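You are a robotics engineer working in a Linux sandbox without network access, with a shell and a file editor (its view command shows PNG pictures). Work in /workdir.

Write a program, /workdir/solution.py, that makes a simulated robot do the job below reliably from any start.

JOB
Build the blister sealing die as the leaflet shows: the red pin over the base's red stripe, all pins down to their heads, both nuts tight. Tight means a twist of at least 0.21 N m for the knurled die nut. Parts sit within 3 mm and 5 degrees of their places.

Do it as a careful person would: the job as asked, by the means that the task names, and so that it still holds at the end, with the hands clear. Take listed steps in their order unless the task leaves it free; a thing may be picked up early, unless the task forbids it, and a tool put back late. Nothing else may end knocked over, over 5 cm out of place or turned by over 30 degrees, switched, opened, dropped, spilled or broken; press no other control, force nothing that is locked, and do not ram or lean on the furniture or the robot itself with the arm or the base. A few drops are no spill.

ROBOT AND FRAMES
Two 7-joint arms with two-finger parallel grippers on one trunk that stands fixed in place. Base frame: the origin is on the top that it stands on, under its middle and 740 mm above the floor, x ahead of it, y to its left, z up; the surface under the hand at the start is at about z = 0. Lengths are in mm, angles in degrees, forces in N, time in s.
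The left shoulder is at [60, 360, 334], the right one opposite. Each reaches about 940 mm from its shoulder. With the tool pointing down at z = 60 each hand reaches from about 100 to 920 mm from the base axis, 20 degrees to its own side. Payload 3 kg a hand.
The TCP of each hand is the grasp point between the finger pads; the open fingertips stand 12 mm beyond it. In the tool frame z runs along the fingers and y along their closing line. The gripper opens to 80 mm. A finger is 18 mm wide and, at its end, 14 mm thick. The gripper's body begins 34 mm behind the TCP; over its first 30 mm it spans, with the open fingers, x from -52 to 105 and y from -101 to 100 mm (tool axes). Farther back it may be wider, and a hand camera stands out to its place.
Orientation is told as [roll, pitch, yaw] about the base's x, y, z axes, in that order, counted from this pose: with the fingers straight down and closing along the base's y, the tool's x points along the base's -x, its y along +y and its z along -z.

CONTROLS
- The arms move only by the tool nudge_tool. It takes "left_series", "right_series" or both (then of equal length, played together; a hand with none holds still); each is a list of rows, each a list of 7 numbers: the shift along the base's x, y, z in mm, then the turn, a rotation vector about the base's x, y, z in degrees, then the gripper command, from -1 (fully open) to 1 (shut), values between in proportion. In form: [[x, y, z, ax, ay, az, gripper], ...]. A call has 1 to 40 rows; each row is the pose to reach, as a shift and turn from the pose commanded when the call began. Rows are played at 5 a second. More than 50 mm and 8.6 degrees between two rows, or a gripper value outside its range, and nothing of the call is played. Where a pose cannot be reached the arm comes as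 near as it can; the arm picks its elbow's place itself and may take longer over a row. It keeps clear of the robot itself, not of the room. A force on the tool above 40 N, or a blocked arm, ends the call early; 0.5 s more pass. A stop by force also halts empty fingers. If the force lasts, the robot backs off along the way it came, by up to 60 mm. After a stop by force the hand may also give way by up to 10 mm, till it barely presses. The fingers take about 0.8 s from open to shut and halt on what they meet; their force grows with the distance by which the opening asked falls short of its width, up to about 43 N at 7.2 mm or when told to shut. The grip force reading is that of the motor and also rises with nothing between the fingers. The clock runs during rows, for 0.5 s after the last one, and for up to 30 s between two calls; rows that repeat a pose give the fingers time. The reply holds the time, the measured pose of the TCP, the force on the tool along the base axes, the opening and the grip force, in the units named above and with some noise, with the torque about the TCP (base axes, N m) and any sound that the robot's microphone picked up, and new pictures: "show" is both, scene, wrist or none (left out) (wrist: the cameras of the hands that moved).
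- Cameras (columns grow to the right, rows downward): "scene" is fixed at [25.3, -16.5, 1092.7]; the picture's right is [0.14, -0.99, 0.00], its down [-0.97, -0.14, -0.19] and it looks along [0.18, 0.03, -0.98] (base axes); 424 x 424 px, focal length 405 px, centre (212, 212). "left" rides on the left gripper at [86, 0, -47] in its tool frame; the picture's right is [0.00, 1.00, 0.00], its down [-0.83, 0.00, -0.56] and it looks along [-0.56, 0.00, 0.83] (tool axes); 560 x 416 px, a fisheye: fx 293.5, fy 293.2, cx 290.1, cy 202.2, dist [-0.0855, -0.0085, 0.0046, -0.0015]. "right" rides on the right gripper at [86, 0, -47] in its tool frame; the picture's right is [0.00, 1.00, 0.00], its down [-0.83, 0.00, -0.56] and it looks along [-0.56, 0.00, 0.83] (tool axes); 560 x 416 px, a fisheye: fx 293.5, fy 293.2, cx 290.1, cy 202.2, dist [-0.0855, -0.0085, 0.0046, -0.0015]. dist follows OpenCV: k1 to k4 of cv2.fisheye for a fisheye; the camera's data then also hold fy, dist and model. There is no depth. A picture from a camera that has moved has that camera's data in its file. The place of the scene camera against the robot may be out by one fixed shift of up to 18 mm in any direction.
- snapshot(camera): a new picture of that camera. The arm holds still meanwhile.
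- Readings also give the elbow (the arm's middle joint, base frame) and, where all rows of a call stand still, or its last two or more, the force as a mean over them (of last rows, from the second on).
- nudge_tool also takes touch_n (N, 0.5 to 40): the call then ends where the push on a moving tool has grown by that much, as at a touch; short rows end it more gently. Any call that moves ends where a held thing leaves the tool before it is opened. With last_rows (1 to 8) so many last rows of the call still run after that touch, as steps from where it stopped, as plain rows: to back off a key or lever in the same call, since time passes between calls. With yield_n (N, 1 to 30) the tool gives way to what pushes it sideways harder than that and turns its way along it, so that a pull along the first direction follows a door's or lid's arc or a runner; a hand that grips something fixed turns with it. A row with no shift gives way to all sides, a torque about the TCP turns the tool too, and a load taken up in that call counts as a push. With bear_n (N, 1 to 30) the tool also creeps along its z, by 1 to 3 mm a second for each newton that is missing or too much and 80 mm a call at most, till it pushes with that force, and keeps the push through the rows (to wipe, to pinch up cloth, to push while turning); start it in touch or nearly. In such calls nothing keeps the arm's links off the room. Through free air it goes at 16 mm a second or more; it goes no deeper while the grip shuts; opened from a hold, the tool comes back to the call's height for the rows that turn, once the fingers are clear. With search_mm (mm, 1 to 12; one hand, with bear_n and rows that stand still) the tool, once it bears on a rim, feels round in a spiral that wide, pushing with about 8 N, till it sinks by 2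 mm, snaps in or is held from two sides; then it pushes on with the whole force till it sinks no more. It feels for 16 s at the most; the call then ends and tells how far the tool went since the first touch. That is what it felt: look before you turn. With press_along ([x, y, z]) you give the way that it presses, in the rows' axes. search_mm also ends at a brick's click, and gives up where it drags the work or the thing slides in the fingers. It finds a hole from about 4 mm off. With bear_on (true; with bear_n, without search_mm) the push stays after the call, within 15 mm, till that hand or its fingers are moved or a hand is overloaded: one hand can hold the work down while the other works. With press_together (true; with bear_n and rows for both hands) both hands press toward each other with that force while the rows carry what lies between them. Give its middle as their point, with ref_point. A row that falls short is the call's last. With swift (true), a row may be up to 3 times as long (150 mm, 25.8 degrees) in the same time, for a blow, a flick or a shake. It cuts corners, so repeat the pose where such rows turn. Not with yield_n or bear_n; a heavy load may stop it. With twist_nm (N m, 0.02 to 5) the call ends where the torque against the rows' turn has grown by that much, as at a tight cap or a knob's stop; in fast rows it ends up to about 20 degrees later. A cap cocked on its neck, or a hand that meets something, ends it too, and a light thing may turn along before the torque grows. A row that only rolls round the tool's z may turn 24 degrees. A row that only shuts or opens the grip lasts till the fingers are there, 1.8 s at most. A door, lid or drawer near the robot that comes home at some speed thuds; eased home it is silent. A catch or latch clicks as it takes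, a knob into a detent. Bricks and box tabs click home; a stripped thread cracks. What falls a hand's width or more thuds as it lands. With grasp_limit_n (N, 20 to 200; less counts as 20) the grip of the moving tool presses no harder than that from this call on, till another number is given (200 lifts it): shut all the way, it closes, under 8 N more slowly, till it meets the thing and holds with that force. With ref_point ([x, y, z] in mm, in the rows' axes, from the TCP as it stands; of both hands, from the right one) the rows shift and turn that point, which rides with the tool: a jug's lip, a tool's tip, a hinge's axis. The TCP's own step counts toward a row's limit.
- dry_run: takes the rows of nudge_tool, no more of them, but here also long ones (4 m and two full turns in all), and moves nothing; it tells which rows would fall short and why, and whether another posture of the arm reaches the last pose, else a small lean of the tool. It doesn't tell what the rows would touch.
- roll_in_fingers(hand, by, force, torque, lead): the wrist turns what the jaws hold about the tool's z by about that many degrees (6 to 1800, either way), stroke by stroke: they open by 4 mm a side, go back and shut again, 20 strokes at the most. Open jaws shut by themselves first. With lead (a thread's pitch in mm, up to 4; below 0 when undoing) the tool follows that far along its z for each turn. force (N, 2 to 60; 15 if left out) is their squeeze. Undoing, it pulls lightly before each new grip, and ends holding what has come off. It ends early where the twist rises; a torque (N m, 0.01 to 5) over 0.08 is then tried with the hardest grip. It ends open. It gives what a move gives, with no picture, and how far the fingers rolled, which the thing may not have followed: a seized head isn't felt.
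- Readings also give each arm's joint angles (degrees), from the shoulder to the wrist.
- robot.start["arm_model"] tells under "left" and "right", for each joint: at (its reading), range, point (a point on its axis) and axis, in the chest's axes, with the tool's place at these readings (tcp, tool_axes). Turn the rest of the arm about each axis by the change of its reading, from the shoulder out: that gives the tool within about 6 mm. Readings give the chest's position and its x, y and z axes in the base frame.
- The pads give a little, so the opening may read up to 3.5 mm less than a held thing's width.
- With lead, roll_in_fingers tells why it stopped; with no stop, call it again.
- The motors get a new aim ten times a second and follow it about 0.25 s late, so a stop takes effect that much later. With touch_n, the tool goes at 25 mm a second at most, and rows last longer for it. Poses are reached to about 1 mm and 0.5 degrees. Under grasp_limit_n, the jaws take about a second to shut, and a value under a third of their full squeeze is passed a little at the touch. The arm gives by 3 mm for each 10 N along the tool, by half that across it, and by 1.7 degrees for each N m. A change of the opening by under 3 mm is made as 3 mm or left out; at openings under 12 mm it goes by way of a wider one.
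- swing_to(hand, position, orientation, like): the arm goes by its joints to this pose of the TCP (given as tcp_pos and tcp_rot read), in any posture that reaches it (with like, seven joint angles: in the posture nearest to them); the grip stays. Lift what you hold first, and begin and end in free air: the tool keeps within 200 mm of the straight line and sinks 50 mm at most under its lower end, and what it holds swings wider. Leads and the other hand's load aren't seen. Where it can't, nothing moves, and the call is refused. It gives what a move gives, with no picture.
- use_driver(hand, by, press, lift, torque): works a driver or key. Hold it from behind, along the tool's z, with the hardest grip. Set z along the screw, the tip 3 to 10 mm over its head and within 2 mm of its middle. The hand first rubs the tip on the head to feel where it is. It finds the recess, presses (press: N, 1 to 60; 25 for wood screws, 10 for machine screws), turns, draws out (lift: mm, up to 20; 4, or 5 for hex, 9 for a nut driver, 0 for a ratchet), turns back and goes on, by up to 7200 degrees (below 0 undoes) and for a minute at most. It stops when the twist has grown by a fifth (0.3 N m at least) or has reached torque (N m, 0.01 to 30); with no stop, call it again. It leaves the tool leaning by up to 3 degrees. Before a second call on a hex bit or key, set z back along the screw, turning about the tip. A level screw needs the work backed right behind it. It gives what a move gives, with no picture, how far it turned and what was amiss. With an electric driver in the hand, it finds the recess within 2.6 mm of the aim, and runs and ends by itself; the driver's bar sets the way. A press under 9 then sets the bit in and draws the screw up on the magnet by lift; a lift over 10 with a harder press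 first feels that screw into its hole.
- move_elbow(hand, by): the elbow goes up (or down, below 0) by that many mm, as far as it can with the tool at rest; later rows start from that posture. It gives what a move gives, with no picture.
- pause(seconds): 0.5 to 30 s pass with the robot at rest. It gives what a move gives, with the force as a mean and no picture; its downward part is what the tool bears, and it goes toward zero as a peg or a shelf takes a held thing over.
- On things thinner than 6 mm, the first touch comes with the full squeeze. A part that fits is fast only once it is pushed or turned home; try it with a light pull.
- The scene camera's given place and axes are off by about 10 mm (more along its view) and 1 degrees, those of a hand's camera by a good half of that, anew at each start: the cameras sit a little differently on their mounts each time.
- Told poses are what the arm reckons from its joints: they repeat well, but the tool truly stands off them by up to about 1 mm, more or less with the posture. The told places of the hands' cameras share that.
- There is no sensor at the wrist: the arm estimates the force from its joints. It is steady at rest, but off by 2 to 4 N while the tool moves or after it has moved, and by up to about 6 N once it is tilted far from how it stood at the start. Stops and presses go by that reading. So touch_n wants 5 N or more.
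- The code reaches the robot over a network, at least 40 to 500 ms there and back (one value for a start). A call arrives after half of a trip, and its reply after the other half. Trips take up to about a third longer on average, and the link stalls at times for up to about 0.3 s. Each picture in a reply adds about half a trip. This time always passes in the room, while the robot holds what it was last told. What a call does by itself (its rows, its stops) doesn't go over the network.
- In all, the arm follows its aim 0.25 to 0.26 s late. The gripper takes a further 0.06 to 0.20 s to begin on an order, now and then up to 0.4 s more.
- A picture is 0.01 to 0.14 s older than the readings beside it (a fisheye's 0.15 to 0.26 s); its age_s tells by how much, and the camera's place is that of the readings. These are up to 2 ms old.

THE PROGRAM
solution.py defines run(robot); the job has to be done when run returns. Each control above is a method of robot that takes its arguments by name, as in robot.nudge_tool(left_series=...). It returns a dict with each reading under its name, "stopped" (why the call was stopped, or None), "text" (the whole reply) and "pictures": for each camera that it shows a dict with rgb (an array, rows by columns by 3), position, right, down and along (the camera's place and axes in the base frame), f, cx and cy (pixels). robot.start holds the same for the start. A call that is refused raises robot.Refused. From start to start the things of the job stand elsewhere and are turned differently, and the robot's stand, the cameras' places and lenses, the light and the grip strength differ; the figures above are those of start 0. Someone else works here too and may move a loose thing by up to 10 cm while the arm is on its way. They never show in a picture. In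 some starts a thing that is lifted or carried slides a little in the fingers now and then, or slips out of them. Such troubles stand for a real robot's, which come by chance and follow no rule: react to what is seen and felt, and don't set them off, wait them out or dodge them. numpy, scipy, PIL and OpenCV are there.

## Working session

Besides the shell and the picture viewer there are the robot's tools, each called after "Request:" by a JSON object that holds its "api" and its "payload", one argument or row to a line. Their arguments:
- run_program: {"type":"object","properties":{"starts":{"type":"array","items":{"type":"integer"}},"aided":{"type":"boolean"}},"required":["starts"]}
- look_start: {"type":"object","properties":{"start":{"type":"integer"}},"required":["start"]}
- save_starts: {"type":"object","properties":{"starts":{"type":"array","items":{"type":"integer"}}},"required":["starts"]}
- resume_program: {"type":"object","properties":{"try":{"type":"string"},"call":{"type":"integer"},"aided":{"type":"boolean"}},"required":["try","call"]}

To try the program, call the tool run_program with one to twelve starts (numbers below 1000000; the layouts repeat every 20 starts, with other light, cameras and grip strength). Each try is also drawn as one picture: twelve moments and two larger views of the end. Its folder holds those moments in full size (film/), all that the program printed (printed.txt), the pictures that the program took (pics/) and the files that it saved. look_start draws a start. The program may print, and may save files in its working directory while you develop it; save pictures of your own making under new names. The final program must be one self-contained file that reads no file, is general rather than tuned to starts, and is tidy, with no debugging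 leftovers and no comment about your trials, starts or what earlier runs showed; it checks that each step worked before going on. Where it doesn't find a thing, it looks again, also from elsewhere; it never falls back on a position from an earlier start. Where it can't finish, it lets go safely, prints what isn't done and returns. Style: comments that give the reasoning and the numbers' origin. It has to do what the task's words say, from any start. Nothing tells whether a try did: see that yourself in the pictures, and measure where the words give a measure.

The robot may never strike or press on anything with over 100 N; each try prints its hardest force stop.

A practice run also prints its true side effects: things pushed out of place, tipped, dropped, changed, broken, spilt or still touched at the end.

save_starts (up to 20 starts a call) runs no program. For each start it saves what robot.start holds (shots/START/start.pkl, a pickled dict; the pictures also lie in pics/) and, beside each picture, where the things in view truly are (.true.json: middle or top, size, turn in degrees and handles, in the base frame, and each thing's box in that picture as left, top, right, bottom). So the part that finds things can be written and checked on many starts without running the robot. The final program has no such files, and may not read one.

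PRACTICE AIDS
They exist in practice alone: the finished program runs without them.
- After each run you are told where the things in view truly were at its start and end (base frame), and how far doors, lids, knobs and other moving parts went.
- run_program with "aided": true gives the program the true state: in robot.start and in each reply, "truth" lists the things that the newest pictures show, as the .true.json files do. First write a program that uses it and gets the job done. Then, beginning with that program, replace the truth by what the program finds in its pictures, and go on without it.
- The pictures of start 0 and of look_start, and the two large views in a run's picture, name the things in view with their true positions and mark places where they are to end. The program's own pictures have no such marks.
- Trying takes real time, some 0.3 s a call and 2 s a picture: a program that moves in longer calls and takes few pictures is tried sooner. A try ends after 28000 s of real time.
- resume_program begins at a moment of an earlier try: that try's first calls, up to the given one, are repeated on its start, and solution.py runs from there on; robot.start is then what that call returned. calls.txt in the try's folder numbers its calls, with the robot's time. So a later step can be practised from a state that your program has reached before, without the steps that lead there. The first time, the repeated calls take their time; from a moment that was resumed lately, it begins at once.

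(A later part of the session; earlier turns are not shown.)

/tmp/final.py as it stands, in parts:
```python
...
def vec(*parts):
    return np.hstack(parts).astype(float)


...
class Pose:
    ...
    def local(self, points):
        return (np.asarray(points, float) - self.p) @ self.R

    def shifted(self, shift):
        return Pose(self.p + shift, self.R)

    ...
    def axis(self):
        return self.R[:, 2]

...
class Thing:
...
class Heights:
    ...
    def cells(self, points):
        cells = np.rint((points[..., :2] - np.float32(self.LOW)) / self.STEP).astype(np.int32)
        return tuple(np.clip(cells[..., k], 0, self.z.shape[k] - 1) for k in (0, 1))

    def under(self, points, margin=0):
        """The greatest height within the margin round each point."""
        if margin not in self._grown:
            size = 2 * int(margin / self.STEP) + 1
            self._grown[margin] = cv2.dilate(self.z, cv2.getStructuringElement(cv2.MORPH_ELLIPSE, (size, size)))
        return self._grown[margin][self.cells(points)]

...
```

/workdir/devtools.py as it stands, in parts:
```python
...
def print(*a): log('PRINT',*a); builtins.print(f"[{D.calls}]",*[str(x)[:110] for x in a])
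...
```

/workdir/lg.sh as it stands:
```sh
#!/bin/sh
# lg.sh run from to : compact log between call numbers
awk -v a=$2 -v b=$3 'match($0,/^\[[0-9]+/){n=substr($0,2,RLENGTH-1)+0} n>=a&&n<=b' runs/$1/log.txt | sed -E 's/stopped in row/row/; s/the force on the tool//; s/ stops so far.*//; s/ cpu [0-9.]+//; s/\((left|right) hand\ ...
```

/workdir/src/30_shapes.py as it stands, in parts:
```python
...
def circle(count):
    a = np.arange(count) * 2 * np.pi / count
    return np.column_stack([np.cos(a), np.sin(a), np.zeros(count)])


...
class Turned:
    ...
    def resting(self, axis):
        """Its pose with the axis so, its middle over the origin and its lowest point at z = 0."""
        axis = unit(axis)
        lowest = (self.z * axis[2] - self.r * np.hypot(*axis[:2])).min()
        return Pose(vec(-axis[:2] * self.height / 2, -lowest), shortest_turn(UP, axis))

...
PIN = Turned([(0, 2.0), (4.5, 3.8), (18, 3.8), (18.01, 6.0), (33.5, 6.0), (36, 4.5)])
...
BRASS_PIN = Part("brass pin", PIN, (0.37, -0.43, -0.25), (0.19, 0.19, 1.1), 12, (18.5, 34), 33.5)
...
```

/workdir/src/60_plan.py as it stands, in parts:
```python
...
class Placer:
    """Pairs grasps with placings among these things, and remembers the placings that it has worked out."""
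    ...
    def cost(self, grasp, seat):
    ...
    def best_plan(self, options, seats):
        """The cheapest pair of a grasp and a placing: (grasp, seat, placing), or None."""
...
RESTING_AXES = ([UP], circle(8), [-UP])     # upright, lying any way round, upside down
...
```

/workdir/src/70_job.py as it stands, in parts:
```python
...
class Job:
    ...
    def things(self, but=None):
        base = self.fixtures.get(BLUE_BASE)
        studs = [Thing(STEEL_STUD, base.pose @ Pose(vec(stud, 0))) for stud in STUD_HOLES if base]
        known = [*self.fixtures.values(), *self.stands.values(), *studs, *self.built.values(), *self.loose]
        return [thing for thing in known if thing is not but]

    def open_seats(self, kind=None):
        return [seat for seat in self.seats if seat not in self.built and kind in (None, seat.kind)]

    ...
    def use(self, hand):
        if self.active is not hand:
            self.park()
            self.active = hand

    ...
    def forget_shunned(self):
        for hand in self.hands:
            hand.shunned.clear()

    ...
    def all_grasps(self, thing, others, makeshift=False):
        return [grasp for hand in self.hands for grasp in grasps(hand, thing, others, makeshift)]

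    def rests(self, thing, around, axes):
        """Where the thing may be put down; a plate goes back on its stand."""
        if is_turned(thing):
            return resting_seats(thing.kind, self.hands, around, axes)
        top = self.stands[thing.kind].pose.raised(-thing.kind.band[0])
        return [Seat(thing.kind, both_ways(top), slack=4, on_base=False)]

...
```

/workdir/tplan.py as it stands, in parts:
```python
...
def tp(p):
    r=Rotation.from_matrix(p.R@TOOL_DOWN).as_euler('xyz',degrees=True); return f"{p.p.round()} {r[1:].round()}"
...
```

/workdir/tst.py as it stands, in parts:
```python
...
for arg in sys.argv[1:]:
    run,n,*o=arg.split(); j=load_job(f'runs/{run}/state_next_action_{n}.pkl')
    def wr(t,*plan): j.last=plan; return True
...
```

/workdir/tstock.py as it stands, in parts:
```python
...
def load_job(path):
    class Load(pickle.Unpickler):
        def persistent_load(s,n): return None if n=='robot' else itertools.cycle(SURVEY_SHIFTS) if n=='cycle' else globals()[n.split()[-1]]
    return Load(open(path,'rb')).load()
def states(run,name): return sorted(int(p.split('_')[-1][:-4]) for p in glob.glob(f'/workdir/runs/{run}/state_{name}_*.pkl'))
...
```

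```bash
cd /workdir && ./lg.sh 026_start3 543 590 250 | grep -v "^ " | cut -c1-230 | head -70; echo ......; ./lg.sh 026_start3 664 686 250 | cut -c1-230; echo .....;  ./lg.sh 026_start3 1883 2215 230 | grep "PRINT\|PLAN\|find_turned brass\|FORCED\|fit_turned" | cut -c1-220 | head -30
```

```text
[543] within_reach PLAN brass pin at [413.1 27.4 5.3] tilt 90.0 az 172 yaw 81.9 -> right cost 1.0+1.8 grasp [391.1 30.5 15.1] rpy [0. 10. -8.1] place [139.9 -53.9 15.7] rpy [7.6 9.9 46.3] short 1.4 REST
[544] r 2 [390.8 30.5 60.4] [0.2 10.2 -7.9] F [0.2 -1.9 -0.4] w 23.9 
[545] r 1 {'grasp_limit_n': 200} [390.7 30.5 60.4] [0.2 10.3 -7.9] F [0.1 -1.9 -0.5] w 23.9 
[546] r 1 [390.8 31.1 47.4] [0.2 10.3 -7.9] F [-0.4 -1.5 -0.4] w 23.9 
[547] r 8 {'touch_n': 7} [391. 30.3 14.1] [0.2 10.3 -7.9] F [-0.6 -2. -0.2] w 23.9 
[548] r 1 {'grasp_limit_n': 200} [391.1 30.4 15.6] [0.2 10.3 -7.9] F [-0.6 -2. 1.5] w 10.9 
[549] r 3 [391.3 30.1 35.1] [0.2 10.3 -7.8] F [-1.6 -1. 0. ] w 10.9 
[550] r 2 [389.9 30.7 92.6] [0.2 10.3 -7.9] F [0.4 -2.1 -1.7] w 10.9 
[551] r 9 [140. -54.2 86.3] [7.9 10.3 46.5] F [-0.1 -2.4 -0.1] w 10.9 
[552] r 2 [139.7 -53.4 36. ] [7.9 10.3 46.5] F [-1.3 -2.8 1. ] w 10.9 
[554] fit_held brass pin change [0.7 0. -0.5] 0.1deg; world [154. -37.2 26.5] tilt 89.8 az -135 yaw 134.6 truth [141. -51. 27.] tilt 90 yaw -45.0 ERR [0.4 1. -0.4]
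[555] r 1 [140. -53.2 27.5] [7.9 10.3 46.4] F [-1.1 -2.7 0.2] w 10.9 
[556] r 2 [140. -53.9 20.2] [7.9 10.3 46.5] F [-0.1 -1.6 0.4] w 10.9 
[557] r 3 {'touch_n': 6} [140.1 -53.6 16.3] [7.9 10.3 46.5] F [-0.3 -1.3 1.2] w 10.9 STOP row 3 touch
[557] lower brass pin ok=True over seat [-0.3 -0.1 0.7]
[558] r 1 {'grasp_limit_n': 200} [139.7 -53.3 17.2] [7.8 10.2 46.5] F [-2.4 -0.4 3.1] w 23.4 
[559] r 3 [142.4 -56. 35.7] [7.8 10.2 46.4] F [-0.2 -2.4 -1.8] w 23.9 
[560] r 1 [141.7 -55.3 61.1] [7.8 10.2 46.5] F [-0.1 -2.3 -0.9] w 23.9 
[560] STATE next_action
[561] r 1 [141.8 -55.7 85.8] [8.2 10.2 46.7] F [-0.2 -2.2 -0.6] w 23.9 
[562] r 20 [370.5 -241.8 236.1] [4.3 5.2 24.1] F [-0.4 -1.2 0.1] w 23.9 
[563] r 20 [376.1 -546.1 410.9] [0.3 0.1 1.4] F [0.2 -2.1 -0.1] w 23.9 
[564] r 1 [369.5 -560.3 420. ] [0.3 0.1 0.4] F [-0.1 -1. -0.2] w 23.9 
[565] swing r 0 [369.6 -560.2 419.7] [0.2 0.1 -0.1] F [0.1 -1. -0.3] w 23.9 
[566] dry left hand would fall short: row 13, 14 (row 13: the arm would meet the robot's body; short by 17.0 mm and 0.0 degrees; another posture of the arm reaches the last pose)
[567] dry left hand would fall short: row 9, 11, 12, 13, 14, 15 (row 9: the arm would meet the robot's body; short by 16.0 mm and 3.0 degrees; another posture of the arm reaches th
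[568] dry left hand would fall short: row 9, 10, 11, 12, 13, 14, 15, 16 (row 9: the arm would meet the other arm; short by 53.0 mm and 7.0 degrees; another posture of the arm reach
[569] dry left hand would fall short: row 9, 11, 12, 13, 14, 15 (row 9: the arm would meet the robot's body; short by 16.0 mm and 3.0 degrees; another posture of the arm reaches th
[570] dry left hand would fall short: row 9, 10, 11, 12, 13, 14, 15, 16 (row 9: the arm would meet the other arm; short by 91.0 mm and 15.0 degrees; another posture of the arm reac
[571] dry left hand would fall short: row 13, 14 (row 13: the arm would meet the robot's body; short by 17.0 mm and 0.0 degrees; another posture of the arm reaches the last pose)
[572] dry left hand would fall short: row 9, 11, 12, 13, 14, 15 (row 9: the arm would meet the robot's body; short by 16.0 mm and 3.0 degrees; another posture of the arm reaches th
[573] dry left hand would fall short: row 9, 10, 11, 12, 13, 14, 15, 16 (row 9: the arm would meet the other arm; short by 53.0 mm and 7.0 degrees; another posture of the arm reach
[574] dry left hand would fall short: row 9, 10, 11, 12, 13, 14, 15, 16 (row 9: the arm would meet the other arm; short by 91.0 mm and 15.0 degrees; another posture of the arm reac
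[575] dry left hand would fall short: row 9, 11, 12, 13, 14, 15 (row 9: the arm would meet the robot's body; short by 16.0 mm and 3.0 degrees; another posture of the arm reaches th
[576] dry left hand would fall short: row 9, 10, 11, 12, 13, 14, 15, 16 (row 9: the arm would meet the other arm; short by 53.0 mm and 7.0 degrees; another posture of the arm reach
[577] dry left hand would fall short: row 13, 14 (row 13: the arm would meet the robot's body; short by 17.0 mm and 0.0 degrees; another posture of the arm reaches the last pose)
[578] dry left hand would fall short: row 9, 11, 12, 13, 14, 15 (row 9: the arm would meet the robot's body; short by 16.0 mm and 3.0 degrees; another posture of the arm reaches th
[579] dry left hand would fall short: row 9, 10, 11, 12, 13, 14 (row 9: the arm would meet the other arm; short by 78.0 mm and 13.0 degrees; another posture of the arm reaches the 
[580] dry left hand would fall short: row 9, 10, 11, 12, 13, 14, 15, 16 (row 9: the arm would meet the other arm; short by 53.0 mm and 7.0 degrees; another posture of the arm reach
[581] dry left hand would fall short: row 9, 11, 12, 13, 14, 15 (row 9: the arm would meet the robot's body; short by 16.0 mm and 3.0 degrees; another posture of the arm reaches th
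[582] dry left hand would fall short: row 9, 10, 11, 12, 13, 14, 15, 16 (row 9: the arm would meet the other arm; short by 91.0 mm and 15.0 degrees; another posture of the arm reac
[583] dry left hand would fall short: row 9, 10, 11, 12, 13, 14, 15, 16 (row 9: the arm would meet the other arm; short by 53.0 mm and 7.0 degrees; another posture of the arm reach
[584] dry left hand would fall short: row 9, 11, 12, 13, 14, 15 (row 9: the arm would meet the robot's body; short by 16.0 mm and 3.0 degrees; another posture of the arm reaches th
[585] l 1 [369.8 560.4 420.5] [-0.1 0.1 -0.2] F [0. 1.4 0.8] w 79.5 
[586] swing l 0 [369.8 560.4 420.5] [-0.1 0.1 -0.2] F [-0.1 1.4 0.6] w 79.5 
[587] within_reach PLAN brass pin at [195.6 170.4 0.2] tilt 0.0 yaw 0.0 -> right cost 0.3+0.0 grasp [195.6 170.4 33.7] rpy [0. 0. 120.] place [344.6 60.6 70.6] rpy [0. 0. 104.9] short 0.0 
[588] r 20 [492.1 -231.9 296.6] [0. 0.1 54.7] F [0.2 -1. -2.4] w 79.9 
[589] r 20 [278.3 124.6 173.9] [-0.2 -0.2 109.1] F [-0.1 -2.9 0.3] w 79.9 
[590] r 4 [196. 170.6 149. ] [-0.2 0.1 120.2] F [0.3 -1. -0.2] w 79.9 
......
[664] l 3 [344.7 -20.1 93. ] [0.2 -0.5 -104.9] F [-0.1 -0.9 0.7] w 24.2 
[665] l 1 [344.7 -19.5 118.7] [0.2 -0.4 -104.9] F [-0.1 0. 1.1] w 24.2 
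[667] fit_seated brass pin n=1 0.48 off [0.7 0.6 0.8] tilt 0.4 truth [344. -20. 55.] tilt 0 yaw 119.0 ERR [1.7 1.6 1.4]
[667] STATE next_action
[668] dry left hand would fall short: row 13, 14, 16, 17, 18, 19 (row 13: the arm would meet the robot's body; short by 20.0 mm and 0.0 degrees; another posture of the arm reaches 
[669] dry left hand would fall short: row 11, 12, 13, 14, 15, 17, 18, 19, 20, 21, 22, 23, 24, 25, 26, 27 (row 11: the arm would meet the robot's body; short by 15.0 mm and 0.0 degr
[670] dry left hand would fall short: row 8, 9, 10, 11, 12, 13, 14, 15, 16 (row 8: the arm would meet the other arm; short by 12.0 mm and 2.0 degrees; another posture of the arm re
[671] dry left hand would fall short: row 7, 8, 9, 10, 11, 12, 13, 14, 16, 17, 18, 19, 22 (row 7: the arm would meet the other arm; short by 6.0 mm and 1.0 degrees; another posture
[672] dry left hand would fall short: row 11, 12, 13, 14, 15, 17, 18, 19, 20, 21, 22, 23, 24, 25, 26, 27 (row 11: the arm would meet the robot's body; short by 15.0 mm and 0.0 degr
[673] dry left hand would fall short: row 13, 14, 16, 17, 18, 19 (row 13: the arm would meet the robot's body; short by 20.0 mm and 0.0 degrees; another posture of the arm reaches 
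[674] dry left hand would fall short: row 11, 12, 13, 14, 15, 17, 18, 19, 20, 21, 22, 23, 24, 25, 26, 27 (row 11: the arm would meet the robot's body; short by 15.0 mm and 0.0 degr
[675] dry left hand would fall short: row 8, 9, 10, 11, 12, 13, 14, 15, 16 (row 8: the arm would meet the other arm; short by 12.0 mm and 2.0 degrees; another posture of the arm re
[676] dry left hand would fall short: row 7, 8, 9, 10, 11, 12, 13, 14, 16, 17, 18, 19, 22 (row 7: the arm would meet the other arm; short by 6.0 mm and 1.0 degrees; another posture
[677] dry left hand would fall short: row 11, 12, 13, 14, 15, 17, 18, 19, 20, 21, 22, 23, 24, 25, 26, 27 (row 11: the arm would meet the robot's body; short by 15.0 mm and 0.0 degr
[678] dry left hand would fall short: row 8, 9, 10, 11, 12, 13, 14, 15, 16 (row 8: the arm would meet the other arm; short by 12.0 mm and 2.0 degrees; another posture of the arm re
[679] dry left hand would fall short: row 8, 9, 10, 11, 12, 13, 14, 15, 16, 17, 18, 19, 22 (row 8: the arm would meet the robot's body; short by 7.0 mm and 2.0 degrees; another pos
[680] dry left hand would fall short: row 11, 12, 13, 14, 15, 17, 18, 19, 20, 21, 22, 23, 24, 25, 26, 27 (row 11: the arm would meet the robot's body; short by 15.0 mm and 0.0 degr
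[681] dry left hand would fall short: row 8, 9, 10, 11, 12, 13, 14, 15, 16 (row 8: the arm would meet the other arm; short by 12.0 mm and 2.0 degrees; another posture of the arm re
[682] dry left hand would fall short: row 13, 14, 16, 17, 18, 19, 21 (row 13: the arm would meet the robot's body; short by 28.0 mm and 0.0 degrees; another posture of the arm reac
[683] dry left hand would fall short: row 11, 12, 13, 14, 15, 17, 18, 19, 20, 21, 22, 23, 24, 25, 26, 27 (row 11: the arm would meet the robot's body; short by 15.0 mm and 0.0 degr
[684] dry left hand would fall short: row 7, 8, 9, 10, 11, 12, 13, 14, 16, 17, 18, 19, 22 (row 7: the arm would meet the other arm; short by 6.0 mm and 1.0 degrees; another posture
[685] dry left hand would fall short: row 8, 9, 10, 11, 12, 13, 14, 15, 16 (row 8: the arm would meet the other arm; short by 12.0 mm and 2.0 degrees; another posture of the arm re
[686] dry left hand would fall short: row 11, 12, 13, 14, 15, 17, 18, 19, 20, 21, 22, 23, 24, 25, 26, 27 (row 11: the arm would meet the robot's body; short by 15.0 mm and 0.0 degr
[686] PRINT no way was found to take a brass pin
[686] STATE recover
.....
[1883] find_turned brass pin 0.86@[432 -67 18]/0 0.67@[496 14 6]/90 0.61@[143 -51 6]/90
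[1903] within_reach PLAN brass pin at [155.5 -38.7 6. ] tilt 90.0 az -135 yaw -45.3 -> left cost 1.4+0.0 grasp [142.7 -51.4 13.5] rpy [0. 0. 134.7] place [492. 252. 13.5] rpy [0. -0. -45.] short 0.0 REST
[1913] within_reach PLAN brass pin at [157.1 -39.3 7.5] tilt 90.0 az -135 yaw -45.0 -> left cost 0.8+0.1 grasp [144.4 -52.1 13.5] rpy [0. 0. 135.] place [492. 252. 12.] rpy [0. -0. -45.] short 0.5 REST
[1932] within_reach PLAN brass pin at [479.3 239.3 6. ] tilt 90.0 az 45 yaw 135.0 -> left cost 6.8+1.6 grasp [502.8 262.8 17.3] rpy [0. 40. 45.] place [350.7 -9.4 70.9] rpy [0. -50. -120.2] short 0.0 
[1941] within_reach PLAN brass pin at [481.1 237.7 6. ] tilt 90.0 az 43 yaw -47.0 -> left cost 6.0+2.7 grasp [500.3 255.6 17.3] rpy [0. 40. 58.] place [350.7 -9.4 63.9] rpy [0. -50. -120.2] short 6.7 
[1963] within_reach PLAN brass pin at [495.9 31.5 6.4] tilt 90.0 az -90 yaw -0.3 -> left cost 3.6+0.2 grasp [491.8 13.5 16.3] rpy [0. -20. -0.3] place [141.1 -49.1 16.6] rpy [0. -5. -45.] short 0.0 REST
[1972] within_reach PLAN brass pin at [497.7 32.8 6.8] tilt 90.0 az -89 yaw 0.8 -> left cost 3.0+0.2 grasp [494. 14.7 17.8] rpy [-0. -20. 0.8] place [141.3 -49.3 17.7] rpy [0. -5. -45.] short 0.0 REST
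[2009] within_reach PLAN brass pin at [154.7 -37.3 6. ] tilt 90.0 az -135 yaw -45.0 -> left cost 1.4+0.0 grasp [142. -50. 13.5] rpy [0. 0. 135.] place [492. 252. 13.5] rpy [0. -0. -45.] short 0.0 REST
[2020] within_reach PLAN brass pin at [156.2 -38.3 6.7] tilt 90.0 az -134 yaw -44.2 -> left cost 0.8+0.0 grasp [143.7 -51.2 13.5] rpy [0. 0. 135.8] place [492. 252. 12.8] rpy [0. -0. -45.] short 0.0 REST
[2039] within_reach PLAN brass pin at [479.3 239.3 6. ] tilt 90.0 az 45 yaw 135.0 -> left cost 6.8+2.0 grasp [502.8 262.8 17.3] rpy [0. 40. 45.] place [345.3 72.1 70.9] rpy [-0. -50. -90.2] short 0.0 
[2048] within_reach PLAN brass pin at [483.3 236. 6. ] tilt 90.0 az 44 yaw -46.3 -> left cost 7.7+1.3 grasp [506. 260.1 17.3] rpy [0. 45. 58.7] place [351. 70.6 70.9] rpy [-0. -45. -120.2] short 0.0 
[2070] within_reach PLAN brass pin at [432.2 -67. 0.4] tilt 0.0 yaw 0.0 -> left cost 0.0+0.0 grasp [432.2 -67. 33.9] rpy [0. 0. -45.] place [257.1 21.2 71.1] rpy [0. 0. -105.2] short 0.0 
[2077] within_reach PLAN brass pin at [433.4 -66.5 0.5] tilt 0.0 yaw 0.0 -> left cost -0.6+0.0 grasp [433.4 -66.5 34. ] rpy [0. 0. -45.] place [257.1 21.2 71.1] rpy [0. 0. -105.2] short 0.0 
[2098] within_reach PLAN red pin at [382.6 351.3 0.6] tilt 0.0 yaw 0.0 -> left cost 1.1+0.1 grasp [378.6 351.3 34.1] rpy [0. 10. 0.] place [304.3 -49. 71.1] rpy [0. 10. -150.2] short 0.0 
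[2106] within_reach PLAN red pin at [382.2 351.6 0.1] tilt 0.0 yaw 0.0 -> left cost 0.5+0.0 grasp [378.2 351.6 33.6] rpy [0. 0. 0.] place [301.9 -47.2 71.1] rpy [0. 0. -105.2] short 0.0 
[2128] within_reach PLAN nut at [422.4 -281.1 4.2] tilt 0.0 yaw 0.0 -> left cost 0.2+0.2 grasp [422.4 -281.1 20.2] rpy [-0. -10. -135.] place [300.7 -97. 79.6] rpy [0. -10. -30.2] short 0.0 
[2136] within_reach PLAN nut at [423. -280.6 4.1] tilt 0.0 yaw 0.0 -> left cost 0.2+0.1 grasp [420.2 -283.4 20.1] rpy [0. 0. -135.] place [304.1 -99. 79.6] rpy [0. 0. -30.2] short 0.0 
[2162] within_reach PLAN nut at [428.9 -335.7 4. ] tilt 0.0 yaw 0.0 -> right cost 1.0+0.1 grasp [432.4 -333.7 20. ] rpy [0. 0. 30.] place [296.7 138.8 79.1] rpy [0. 0. 179.9] short 0.0 
[2170] within_reach PLAN nut at [429. -335. 3.9] tilt 0.0 yaw 0.0 -> right cost 0.1+0.1 grasp [429. -335. 19.9] rpy [0. 0. 15.] place [300.7 138.8 79.1] rpy [0. 0. 179.9] short 0.0 
[2215] PRINT The die is built and both nuts are tight.
```

```bash
cd /workdir && cat > /tmp/t.py <<'E'
import sys; sys.path.insert(0,'/workdir')
from tstock import *
from tplan import tp
j=load_job('runs/026_start3/state_next_action_667.pkl'); j.forget_shunned()
for t in j.things(): print(t.kind.name,t.pose.p.round(),round(t.pose.tilt))
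th=[t for t in j.loose if t.kind is BRASS_PIN][0]
others=j.things(but=th); P=Placer(others); seats=j.open_seats(BRASS_PIN)
G=sorted(j.all_grasps(th,others,True),key=lambda g:g.cost)
print(len(G))
for g in G:
    c=P.cost(g,seats[0])
    if c<30: print(g.hand.side,round(g.cost,1),round(c,1),tp(g.pose),(g.pose.p-207*g.pose.axis).round())
onward=seats
for axes in RESTING_AXES[:2]:
    R=[]
    for r in j.rests(th,P.around,axes):
        plan=P.best_plan(j.all_grasps(Thing(th.kind,r.local[0]),others),onward)
        into=P.best_plan(G,[r])
        print(r.local[0].p.round(),r.local[0].axis.round(1),'onward',plan and (plan[0].hand.side,round(plan[0].cost,1),round(plan[2].cost,1),plan[1].on_base),'into',into and round(into[0].cost+into[2].cost,1))
        if plan: r.cost=sum(s.cost for s in plan); R.append(r)
    R.sort(key=lambda r:r.cost); onward=onward+R[:2]
E
python /tmp/t.py
```

```text
leaflet [509. -26.   0.] 0
tray [ 418. -263.   12.] 0
rack [410. 271.  30.] 0
base [301.  21.  12.] 0
stand [281. 355.  16.] 1
stand [ 280. -315.   16.] 0
stud [301. 139.  12.] 0
stud [300. -97.  12.] 0
spacer [301. -97.  13.] 0
spacer [302. 139.  13.] 0
cavity plate [300.  21.  50.] 0
gasket [300.  21.  55.] 0
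brass pin [345.  61.  37.] 0
brass pin [345. -19.  38.] 0
brass pin [155. -37.   6.] 90
nut [ 422. -281.    4.] 0
red pin [383. 351.   1.] 0
nut [ 429. -336.    4.] 0
595
left 5.0 9.0 [136. -56.  17.] [  40. -135.] [  42. -150.  176.]
left 5.5 9.5 [136. -56.  17.] [  40. -165.] [  8. -90. 176.]
left 5.8 9.2 [133. -59.  17.] [  40. -135.] [  39. -153.  176.]
left 6.1 9.7 [136. -56.  17.] [  45. -135.] [  33. -159.  164.]
left 6.4 9.3 [131. -61.  17.] [  40. -135.] [  37. -155.  176.]
left 6.7 10.6 [136. -56.  17.] [  40. -120.] [  70. -171.  176.]
left 6.8 9.7 [133. -59.  17.] [  45. -135.] [  30. -162.  164.]
left 7.2 10.4 [136. -56.  17.] [  50. -135.] [  24. -168.  150.]
left 7.3 9.8 [131. -61.  17.] [  45. -135.] [  28. -164.  164.]
left 7.9 10.4 [133. -59.  17.] [  50. -135.] [  21. -171.  150.]
left 8.4 10.5 [131. -61.  17.] [  50. -135.] [  19. -173.  150.]
[142. -50.   0.] [0. 0. 1.] onward ('left', np.float64(0.0), np.float64(0.0), True) into None
[142.  42.   0.] [0. 0. 1.] onward ('right', np.float64(0.0), np.float64(0.0), True) into None
[432. -68.   0.] [0. 0. 1.] onward ('right', np.float64(0.0), np.float64(0.0), True) into None
[432.  24.   0.] [0. 0. 1.] onward ('right', np.float64(0.0), np.float64(0.0), True) into None
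[434. 114.   0.] [0. 0. 1.] onward ('right', np.float64(0.0), np.float64(0.0), True) into None
[124. -50.   6.] [1. 0. 0.] onward None into 0.8
[129. -63.   6.] [0.7 0.7 0. ] onward None into 1.5
[142. -68.   6.] [0. 1. 0.] onward None into 1.2
[155. -63.   6.] [-0.7  0.7  0. ] onward None into 0.4
[160. -50.   6.] [-1.  0.  0.] onward None into 0.0
[155. -37.   6.] [-0.7 -0.7 -0. ] onward ('left', np.float64(5.0), np.float64(4.0), True) into 0.0
[142. -32.   6.] [-0. -1.  0.] onward None into 1.4
[129. -37.   6.] [ 0.7 -0.7  0. ] onward None into 0.4
[124.  42.   6.] [1. 0. 0.] onward None into 0.6
[129.  29.   6.] [0.7 0.7 0. ] onward None into 1.0
[142.  24.   6.] [0. 1. 0.] onward None into 1.4
[155.  29.   6.] [-0.7  0.7  0. ] onward None into 0.8
[160.  42.   6.] [-1.  0.  0.] onward None into 0.3
[155.  55.   6.] [-0.7 -0.7 -0. ] onward None into 0.2
[142.  60.   6.] [-0. -1.  0.] onward None into 1.4
[129.  55.   6.] [ 0.7 -0.7  0. ] onward None into 0.7
[414. -68.   6.] [1. 0. 0.] onward None into 0.3
[419. -81.   6.] [0.7 0.7 0. ] onward None into 2.2
[432. -86.   6.] [0. 1. 0.] onward None into 1.5
[445. -81.   6.] [-0.7  0.7  0. ] onward None into 2.8
[450. -68.   6.] [-1.  0.  0.] onward None into 0.6
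[445. -55.   6.] [-0.7 -0.7 -0. ] onward None into 1.8
[432. -50.   6.] [-0. -1.  0.] onward None into 1.4
[419. -55.   6.] [ 0.7 -0.7  0. ] onward None into 0.6
[414.  24.   6.] [1. 0. 0.] onward None into 0.2
[419.  11.   6.] [0.7 0.7 0. ] onward None into 6.2
[432.   6.   6.] [0. 1. 0.] onward None into 1.6
[445.  11.   6.] [-0.7  0.7  0. ] onward None into 6.5
[450.  24.   6.] [-1.  0.  0.] onward None into 0.7
[445.  37.   6.] [-0.7 -0.7 -0. ] onward None into 6.2
[432.  42.   6.] [-0. -1.  0.] onward None into 1.3
[419.  37.   6.] [ 0.7 -0.7  0. ] onward None into 6.6
[416. 114.   6.] [1. 0. 0.] onward None into 0.1
[421. 101.   6.] [0.7 0.7 0. ] onward None into 2.0
[434.  96.   6.] [0. 1. 0.] onward None into 1.5
[447. 101.   6.] [-0.7  0.7  0. ] onward None into 1.6
[452. 114.   6.] [-1.  0.  0.] onward None into 0.8
[447. 127.   6.] [-0.7 -0.7 -0. ] onward None into 1.4
[434. 132.   6.] [-0. -1.  0.] onward None into 1.3
[421. 127.   6.] [ 0.7 -0.7  0. ] onward None into 1.8
```

```bash
cd /workdir
cat > tmap.py <<'E'
# map of onward cost for a lying pin over the table
from tstock import *
import matplotlib; matplotlib.use('Agg'); import matplotlib.pyplot as plt
runs=sys.argv[2:]; fig,ax=plt.subplots(len(runs),1,figsize=(12,5*len(runs)),squeeze=False)
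for a,run in zip(ax[:,0],runs):
    for n in states(run,'next_action'):
        j=load_job(f'runs/{run}/state_next_action_{n}.pkl')
        if len(j.built)>=6: break
    j.forget_shunned(); j.loose=[t for t in j.loose if t.kind is not BRASS_PIN]
    others=j.things(); P=Placer(others); seats=j.open_seats(BRASS_PIN)
    room=ndimage.distance_transform_edt(P.around.z<1,2)
    a.imshow(np.minimum(P.around.z,70),origin='lower',extent=(-800,800,-100,900),cmap='Greys'); a.set_xlim(650,-650); a.set_ylim(80,680); a.set_title(run+' '+str(seats[0].local[0].p))
    t0=time.time()
    for x in range(150,640,45):
        for y in range(-585,586,45):
            if room[P.around.cells(vec(x,y))]<28: continue
            a.plot(y,x,'k.',ms=1)
            for d in circle(8):
                pose=PIN.resting(d).shifted(vec(x,y,0)); plan=P.best_plan(j.all_grasps(Thing(BRASS_PIN,pose),others),seats)
                if plan:
                    c=plan[0].cost+plan[2].cost
                    a.plot([y,y+18*d[1]],[x,x+18*d[0]],'r' if plan[0].hand.side=='left' else 'b',lw=2.5 if c<5.5 else 1.2 if c<7.5 else 0.4)
    print(run,time.time()-t0)
plt.tight_layout(); plt.savefig(sys.argv[1],dpi=80)
E
python -c "import matplotlib" && (timeout 560 python tmap.py v/m0.png 026_start3 & timeout 560 python tmap.py v/m1.png 026_start13; wait)
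```

```text
Traceback (most recent call last):
  File "<string>", line 1, in <module>
    import matplotlib
ModuleNotFoundError: No module named 'matplotlib'
```

```bash
cd /workdir && cat > tmap.py <<'E'
# map of onward cost for a lying pin over the table
from tstock import *
run=sys.argv[2]
for n in states(run,'next_action'):
    j=load_job(f'runs/{run}/state_next_action_{n}.pkl')
    if len(j.built)>=6: break
j.forget_shunned(); j.loose=[t for t in j.loose if t.kind is not BRASS_PIN]
others=j.things(); P=Placer(others); seats=j.open_seats(BRASS_PIN)
room=ndimage.distance_transform_edt(P.around.z<1,2)
def px(x,y): return int(650-y),int(700-x)
X,Y=np.meshgrid(700-np.arange(640),650-np.arange(1300),indexing='ij')
z=P.around.under(np.dstack([X,Y,0*X]).astype(float)); im=np.uint8(255-np.where(z>0,40+np.minimum(z,70)*1.5,0)); im=cv2.cvtColor(im,cv2.COLOR_GRAY2BGR)
t0=time.time()
for x in range(150,640,45):
    for y in range(-585,586,45):
        if room[P.around.cells(vec(x,y))]<28: continue
        cv2.circle(im,px(x,y),1,(0,0,0),-1)
        for d in circle(8):
            pose=PIN.resting(d).shifted(vec(x,y,0)); plan=P.best_plan(j.all_grasps(Thing(BRASS_PIN,pose),others),seats)
            if plan:
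                c=plan[0].cost+plan[2].cost
                cv2.line(im,px(x,y),px(x+18*d[0],y+18*d[1]),(0,0,255) if plan[0].hand.side=='left' else (255,0,0),4 if c<5.5 else 2 if c<7.5 else 1)
print(run,seats[0].local[0].p,time.time()-t0); cv2.imwrite(sys.argv[1],im)
E
(timeout 560 python tmap.py v/m0.png 026_start3 & timeout 560 python tmap.py v/m1.png 026_start13; wait); python -c "
import cv2,numpy as np
cv2.imwrite('/workdir/v/m.png',np.vstack([cv2.imread('/workdir/v/m0.png'),cv2.imread('/workdir/v/m1.png')]))"
```

```text
026_start13 [40. 44. 25.] 255.92653155326843
026_start3 [  0. -44.  25.] 281.9450936317444
```

View /workdir/v/m.png

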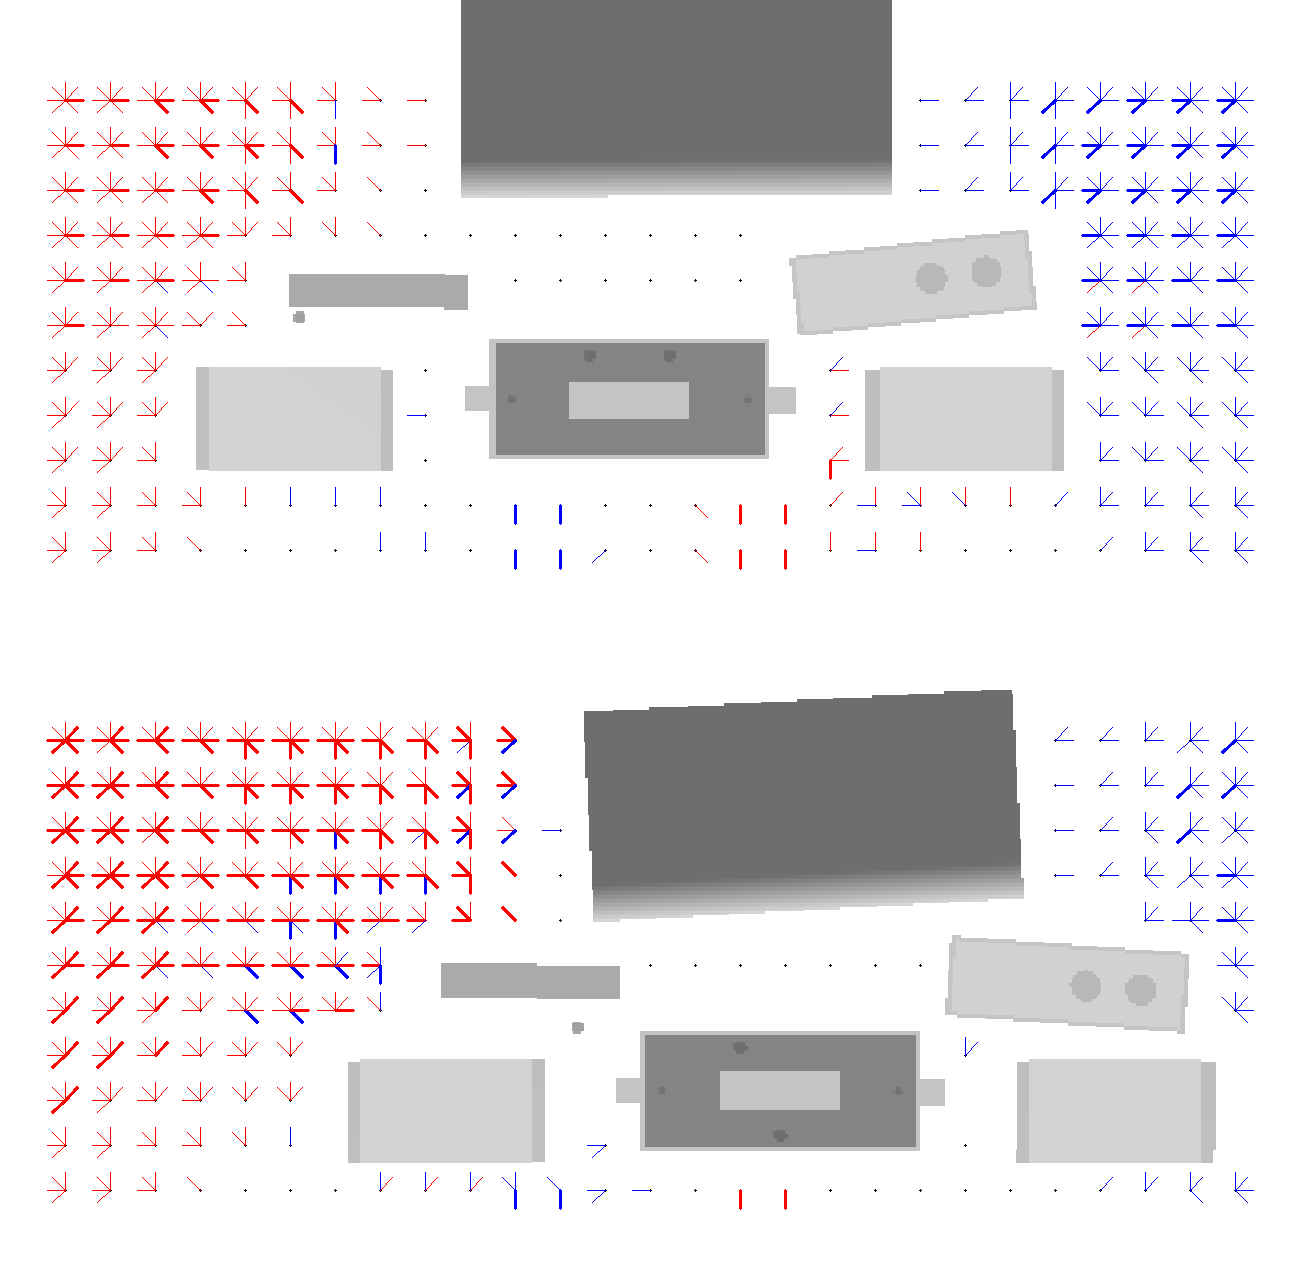

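```bash
cd /workdir && grep -n "passed its limit\|held up" runs/026_start*/log.txt | cut -c1-330; echo; ./lg.sh 026_start2 170 192 230 | cut -c1-230; echo; ./lg.sh 026_start13 222 238 230 | grep -v "^ " | cut -c1-230
```

```text
runs/026_start10/log.txt:480:[611 1002s] PRINT the left arm was held up: out of reach
runs/026_start13/log.txt:181:[238 370s]      nudge l 3  [ 230.2 -128.1   81.2] [ -8.9   0.5 -96.5] F [ 1.3 -1.8 -5.5] Tz 0.0 w 37.0 q 20,33,47,129,-28,36,-10 STOP stopped in row 3 (left hand): the force on the tool passed its limit at 42 N (the readings are  stops so far: 1, the hardest at 42 N
runs/026_start13/log.txt:182:[238 370s] PRINT the left arm was held up: stopped in row 3 (left hand): the force on the tool passed its limit at 42 N (the readings are from after the stop); the commanded pose is now the measured one
runs/026_start2/log.txt:139:[174 319s]      nudge r 3 {'bear_n': 4, 'search_mm': 5, 'press_along': [0, 0, -1]} [288.7 -29.4  50.7] [-0.1  0.1 90.3] F [-1.3 -0.7 -3. ] Tz -0.04 w 36.9 q 13,19,33,152,-41,16,-5 STOP stopped in row 3 (right hand): the force on the tool passed its limit at 40 N (the readings are the right tool went s
runs/026_start2/log.txt:158:[192 352s] PRINT the left arm was held up: out of reach

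[170] fit_held cavity plate change [0.2 0. -0.3] 0.2deg; world [250.6 -29.2 95.8] tilt 0.1 yaw -89.8 truth [250. -29. 96.] tilt 0 yaw -90.0 ERR [0.6 -0.2 -0.2]
[171] r 1 [288.4 -28.2 88.3] [-0.2 0. 90.2] F [-0.5 -0.2 -2.6] w 36.9 
[172] r 2 [288.1 -29. 80.9] [-0.4 0. 90.2] F [-2. -0.9 -2.3] w 36.9 
[173] r 7 {'touch_n': 6} [288.9 -28.9 75.7] [-0.3 0. 90.3] F [-1.5 -0.8 -3.3] w 36.9 STOP row 5 touch
[174] r 3 {'bear_n': 4, 'search_mm': 5, 'press_along': [0, 0, -1]} [288.7 -29.4 50.7] [-0.1 0.1 90.3] F [-1.3 -0.7 -3. ] w 36.9 STOP row 3 passed its limit at 40 N (the readings are the right tool went since the first touch: [-0.4
[175] r 1 {'touch_n': 8} [288.7 -29.5 53.3] [-0.1 0.1 90.3] F [-1.5 -0.7 -3.5] w 36.9 
[175] lower cavity plate ok=True over seat [1.2 -0.2 2.9]
[176] r 1 {'grasp_limit_n': 200} [288.7 -29.6 53.2] [-0.1 0.1 90.3] F [-0.8 0.5 -0.2] w 48.7 
[177] r 3 [288.4 -30.2 72.8] [-0.1 0.1 90.3] F [-0.3 0.3 -0.7] w 48.7 
[178] r 1 [289. -30. 98.1] [0. 0.1 90.2] F [-2.1 0.5 -1.1] w 48.7 
[180] fit_seated cavity plate n=1 0.72 off [1.4 -0.7 0.3] tilt 0.1 truth [251. -30. 50.] tilt 0 yaw -90.0 ERR [0.4 -0.5 0.5]
[180] STATE next_action
[181] r 20 [440.9 -318.4 277.1] [0.1 -0.1 40.3] F [-1. 0.3 -0.6] w 48.7 
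[182] r 16 [369.9 -560.7 420.7] [0.3 -0.1 0. ] F [-1.3 0.1 1.9] w 48.7 
[183] swing r 0 [370.3 -560.1 419.8] [0.2 0. 0.1] F [-1.1 0.1 1. ] w 48.7 
[184] dry left hand would fall short: row 11, 12, 13, 14, 15 (row 11: the arm would meet the robot's body; short by 46.0 mm and 0.0 degrees; another posture of the arm reaches the 
[185] dry left hand would fall short: row 11 (row 11: the arm would meet the robot's body; short by 39.0 mm and 0.0 degrees; another posture of the arm reaches the last pose)
[185] within_reach PLAN gasket at [229.9 -365.3 21.4] tilt 0.6 yaw -89.9 -> left cost 1.3+0.4 grasp [267.4 -365.2 27. ] rpy [-0.6 -25. -89.6] place [286.4 -28.8 61.7] rpy [0. -25.2 -89.9] short 0.0 
[186] l 20 [548.9 189.7 310.4] [-0.5 -11.9 -42.7] F [1.8 -1.5 0.7] w 79.7 
[187] l 20 [296.2 -266.6 155.1] [-0.5 -23.7 -85.4] F [2.5 -1. -1.7] w 79.7 
[188] l 2 [245.7 -298.8 141.8] [-0.8 -25.2 -89.4] F [1.3 -2.5 -2.1] w 79.7 
[191] l 3 [256.3 -331.7 106.9] [-0.5 -24.8 -89.5] F [1.6 -2.8 -2. ] w 79.7 left hand out of reach, approached as far as the arm can: row 2 (row 2: the arm would meet the robot's body; short by 16.0 mm and 0.0 degrees) | 
[192] l 3 [256.2 -331.8 107.2] [-0.5 -25. -89.5] F [1.4 -2.7 -2. ] w 79.7 left hand out of reach, approached as far as the arm can: row 1 (row 1: the arm would meet the robot's body; short by 44.0 mm and 0.0 degrees) | 
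[192] PRINT the left arm was held up: out of reach
[192] STATE recover

[223] find_plate cavity plate [266.3 -132.7 61.3] tilt 10.0 az -36 yaw -98.2 truth [266. -132. 61.] tilt 10 yaw -98.0 ERR [0.3 -0.7 0.3]
[223] find_plate gasket [227.8 -465.4 20.3] tilt 0.1 yaw -90.2 truth [230. -465. 21.5] tilt 0 yaw -90.0 ERR [-2.2 -0.4 -1.2]
[223] find_turned brass pin 0.85@[161 -44 18]/0 0.77@[391 -207 17]/0 0.72@[408 89 18]/0
[223] find_turned red pin 0.76@[314 72 19]/0
[223] find_turned nut 0.86@[350 -490 12]/0 0.86@[354 -435 12]/0
[223] take_stock 
[223] STATE next_action
[224] within_reach PLAN cavity plate at [266.3 -132.7 61.3] tilt 10.0 az -36 yaw -98.2 -> left cost 0.0+0.0 grasp [229.7 -127.5 67.5] rpy [-8.9 0. -97.5] place [211.8 -129.3 50.6] rpy [0. -4.7 -90. ] short 0.0 
[225] l 17 [229.4 -127.8 182.7] [-9. 0.1 -97.4] F [0.8 -0.4 -0.9] w 79.7 
[228] l 2 [228.9 -127.4 112.1] [-9. 0.3 -97.4] F [0.4 -0.8 -0.7] w 79.7 
[230] fit_plate cavity plate 0.88 [266.3 -132.5 61.9] tilt 10.0 az -34 yaw -97.9 truth [266. -132. 61.] tilt 10 yaw -98.0 ERR [0.3 -0.5 0.9]
[231] within_reach PLAN cavity plate at [266.3 -132.5 61.9] tilt 10.0 az -34 yaw -97.9 -> left cost -0.6+0.0 grasp [229.7 -127.5 68.1] rpy [-8.9 0. -97.2] place [211.8 -129.3 50.6] rpy [0. -4.6 -90. ] short 0.0 
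[232] l 1 [236.3 -127.8 112.1] [-9. 0.2 -97.4] F [-0.7 0.2 -0.7] w 48.7 
[233] l 1 {'grasp_limit_n': 200} [236.3 -127.8 112.2] [-9. 0.2 -97.4] F [-0.7 0.2 -0.7] w 48.7 
[234] l 1 [234.8 -127.7 99.6] [-9. 0.2 -97.3] F [0.1 -0.3 -0.7] w 48.7 
[235] l 8 {'touch_n': 7} [229.6 -127.4 68.3] [-9. 0.2 -97.4] F [0.4 0.4 0. ] w 48.7 
[236] l 1 {'grasp_limit_n': 200} [230. -127.3 68.2] [-9.1 0.2 -97.2] F [0.9 1.1 -0.4] w 37.0 
[237] l 3 [230.5 -128.3 82.6] [-9. 0.2 -96.6] F [5.7 -10.8 -19.8] w 37.0 
[238] l 3 [230.2 -128.1 81.2] [-8.9 0.5 -96.5] F [1.3 -1.8 -5.5] w 37.0 STOP row 3 passed its limit at 42 N (the readings are 
[238] PRINT the left arm was held up: row 3 passed its limit at 42 N (the readings are from after the stop)
[238] STATE recover
```

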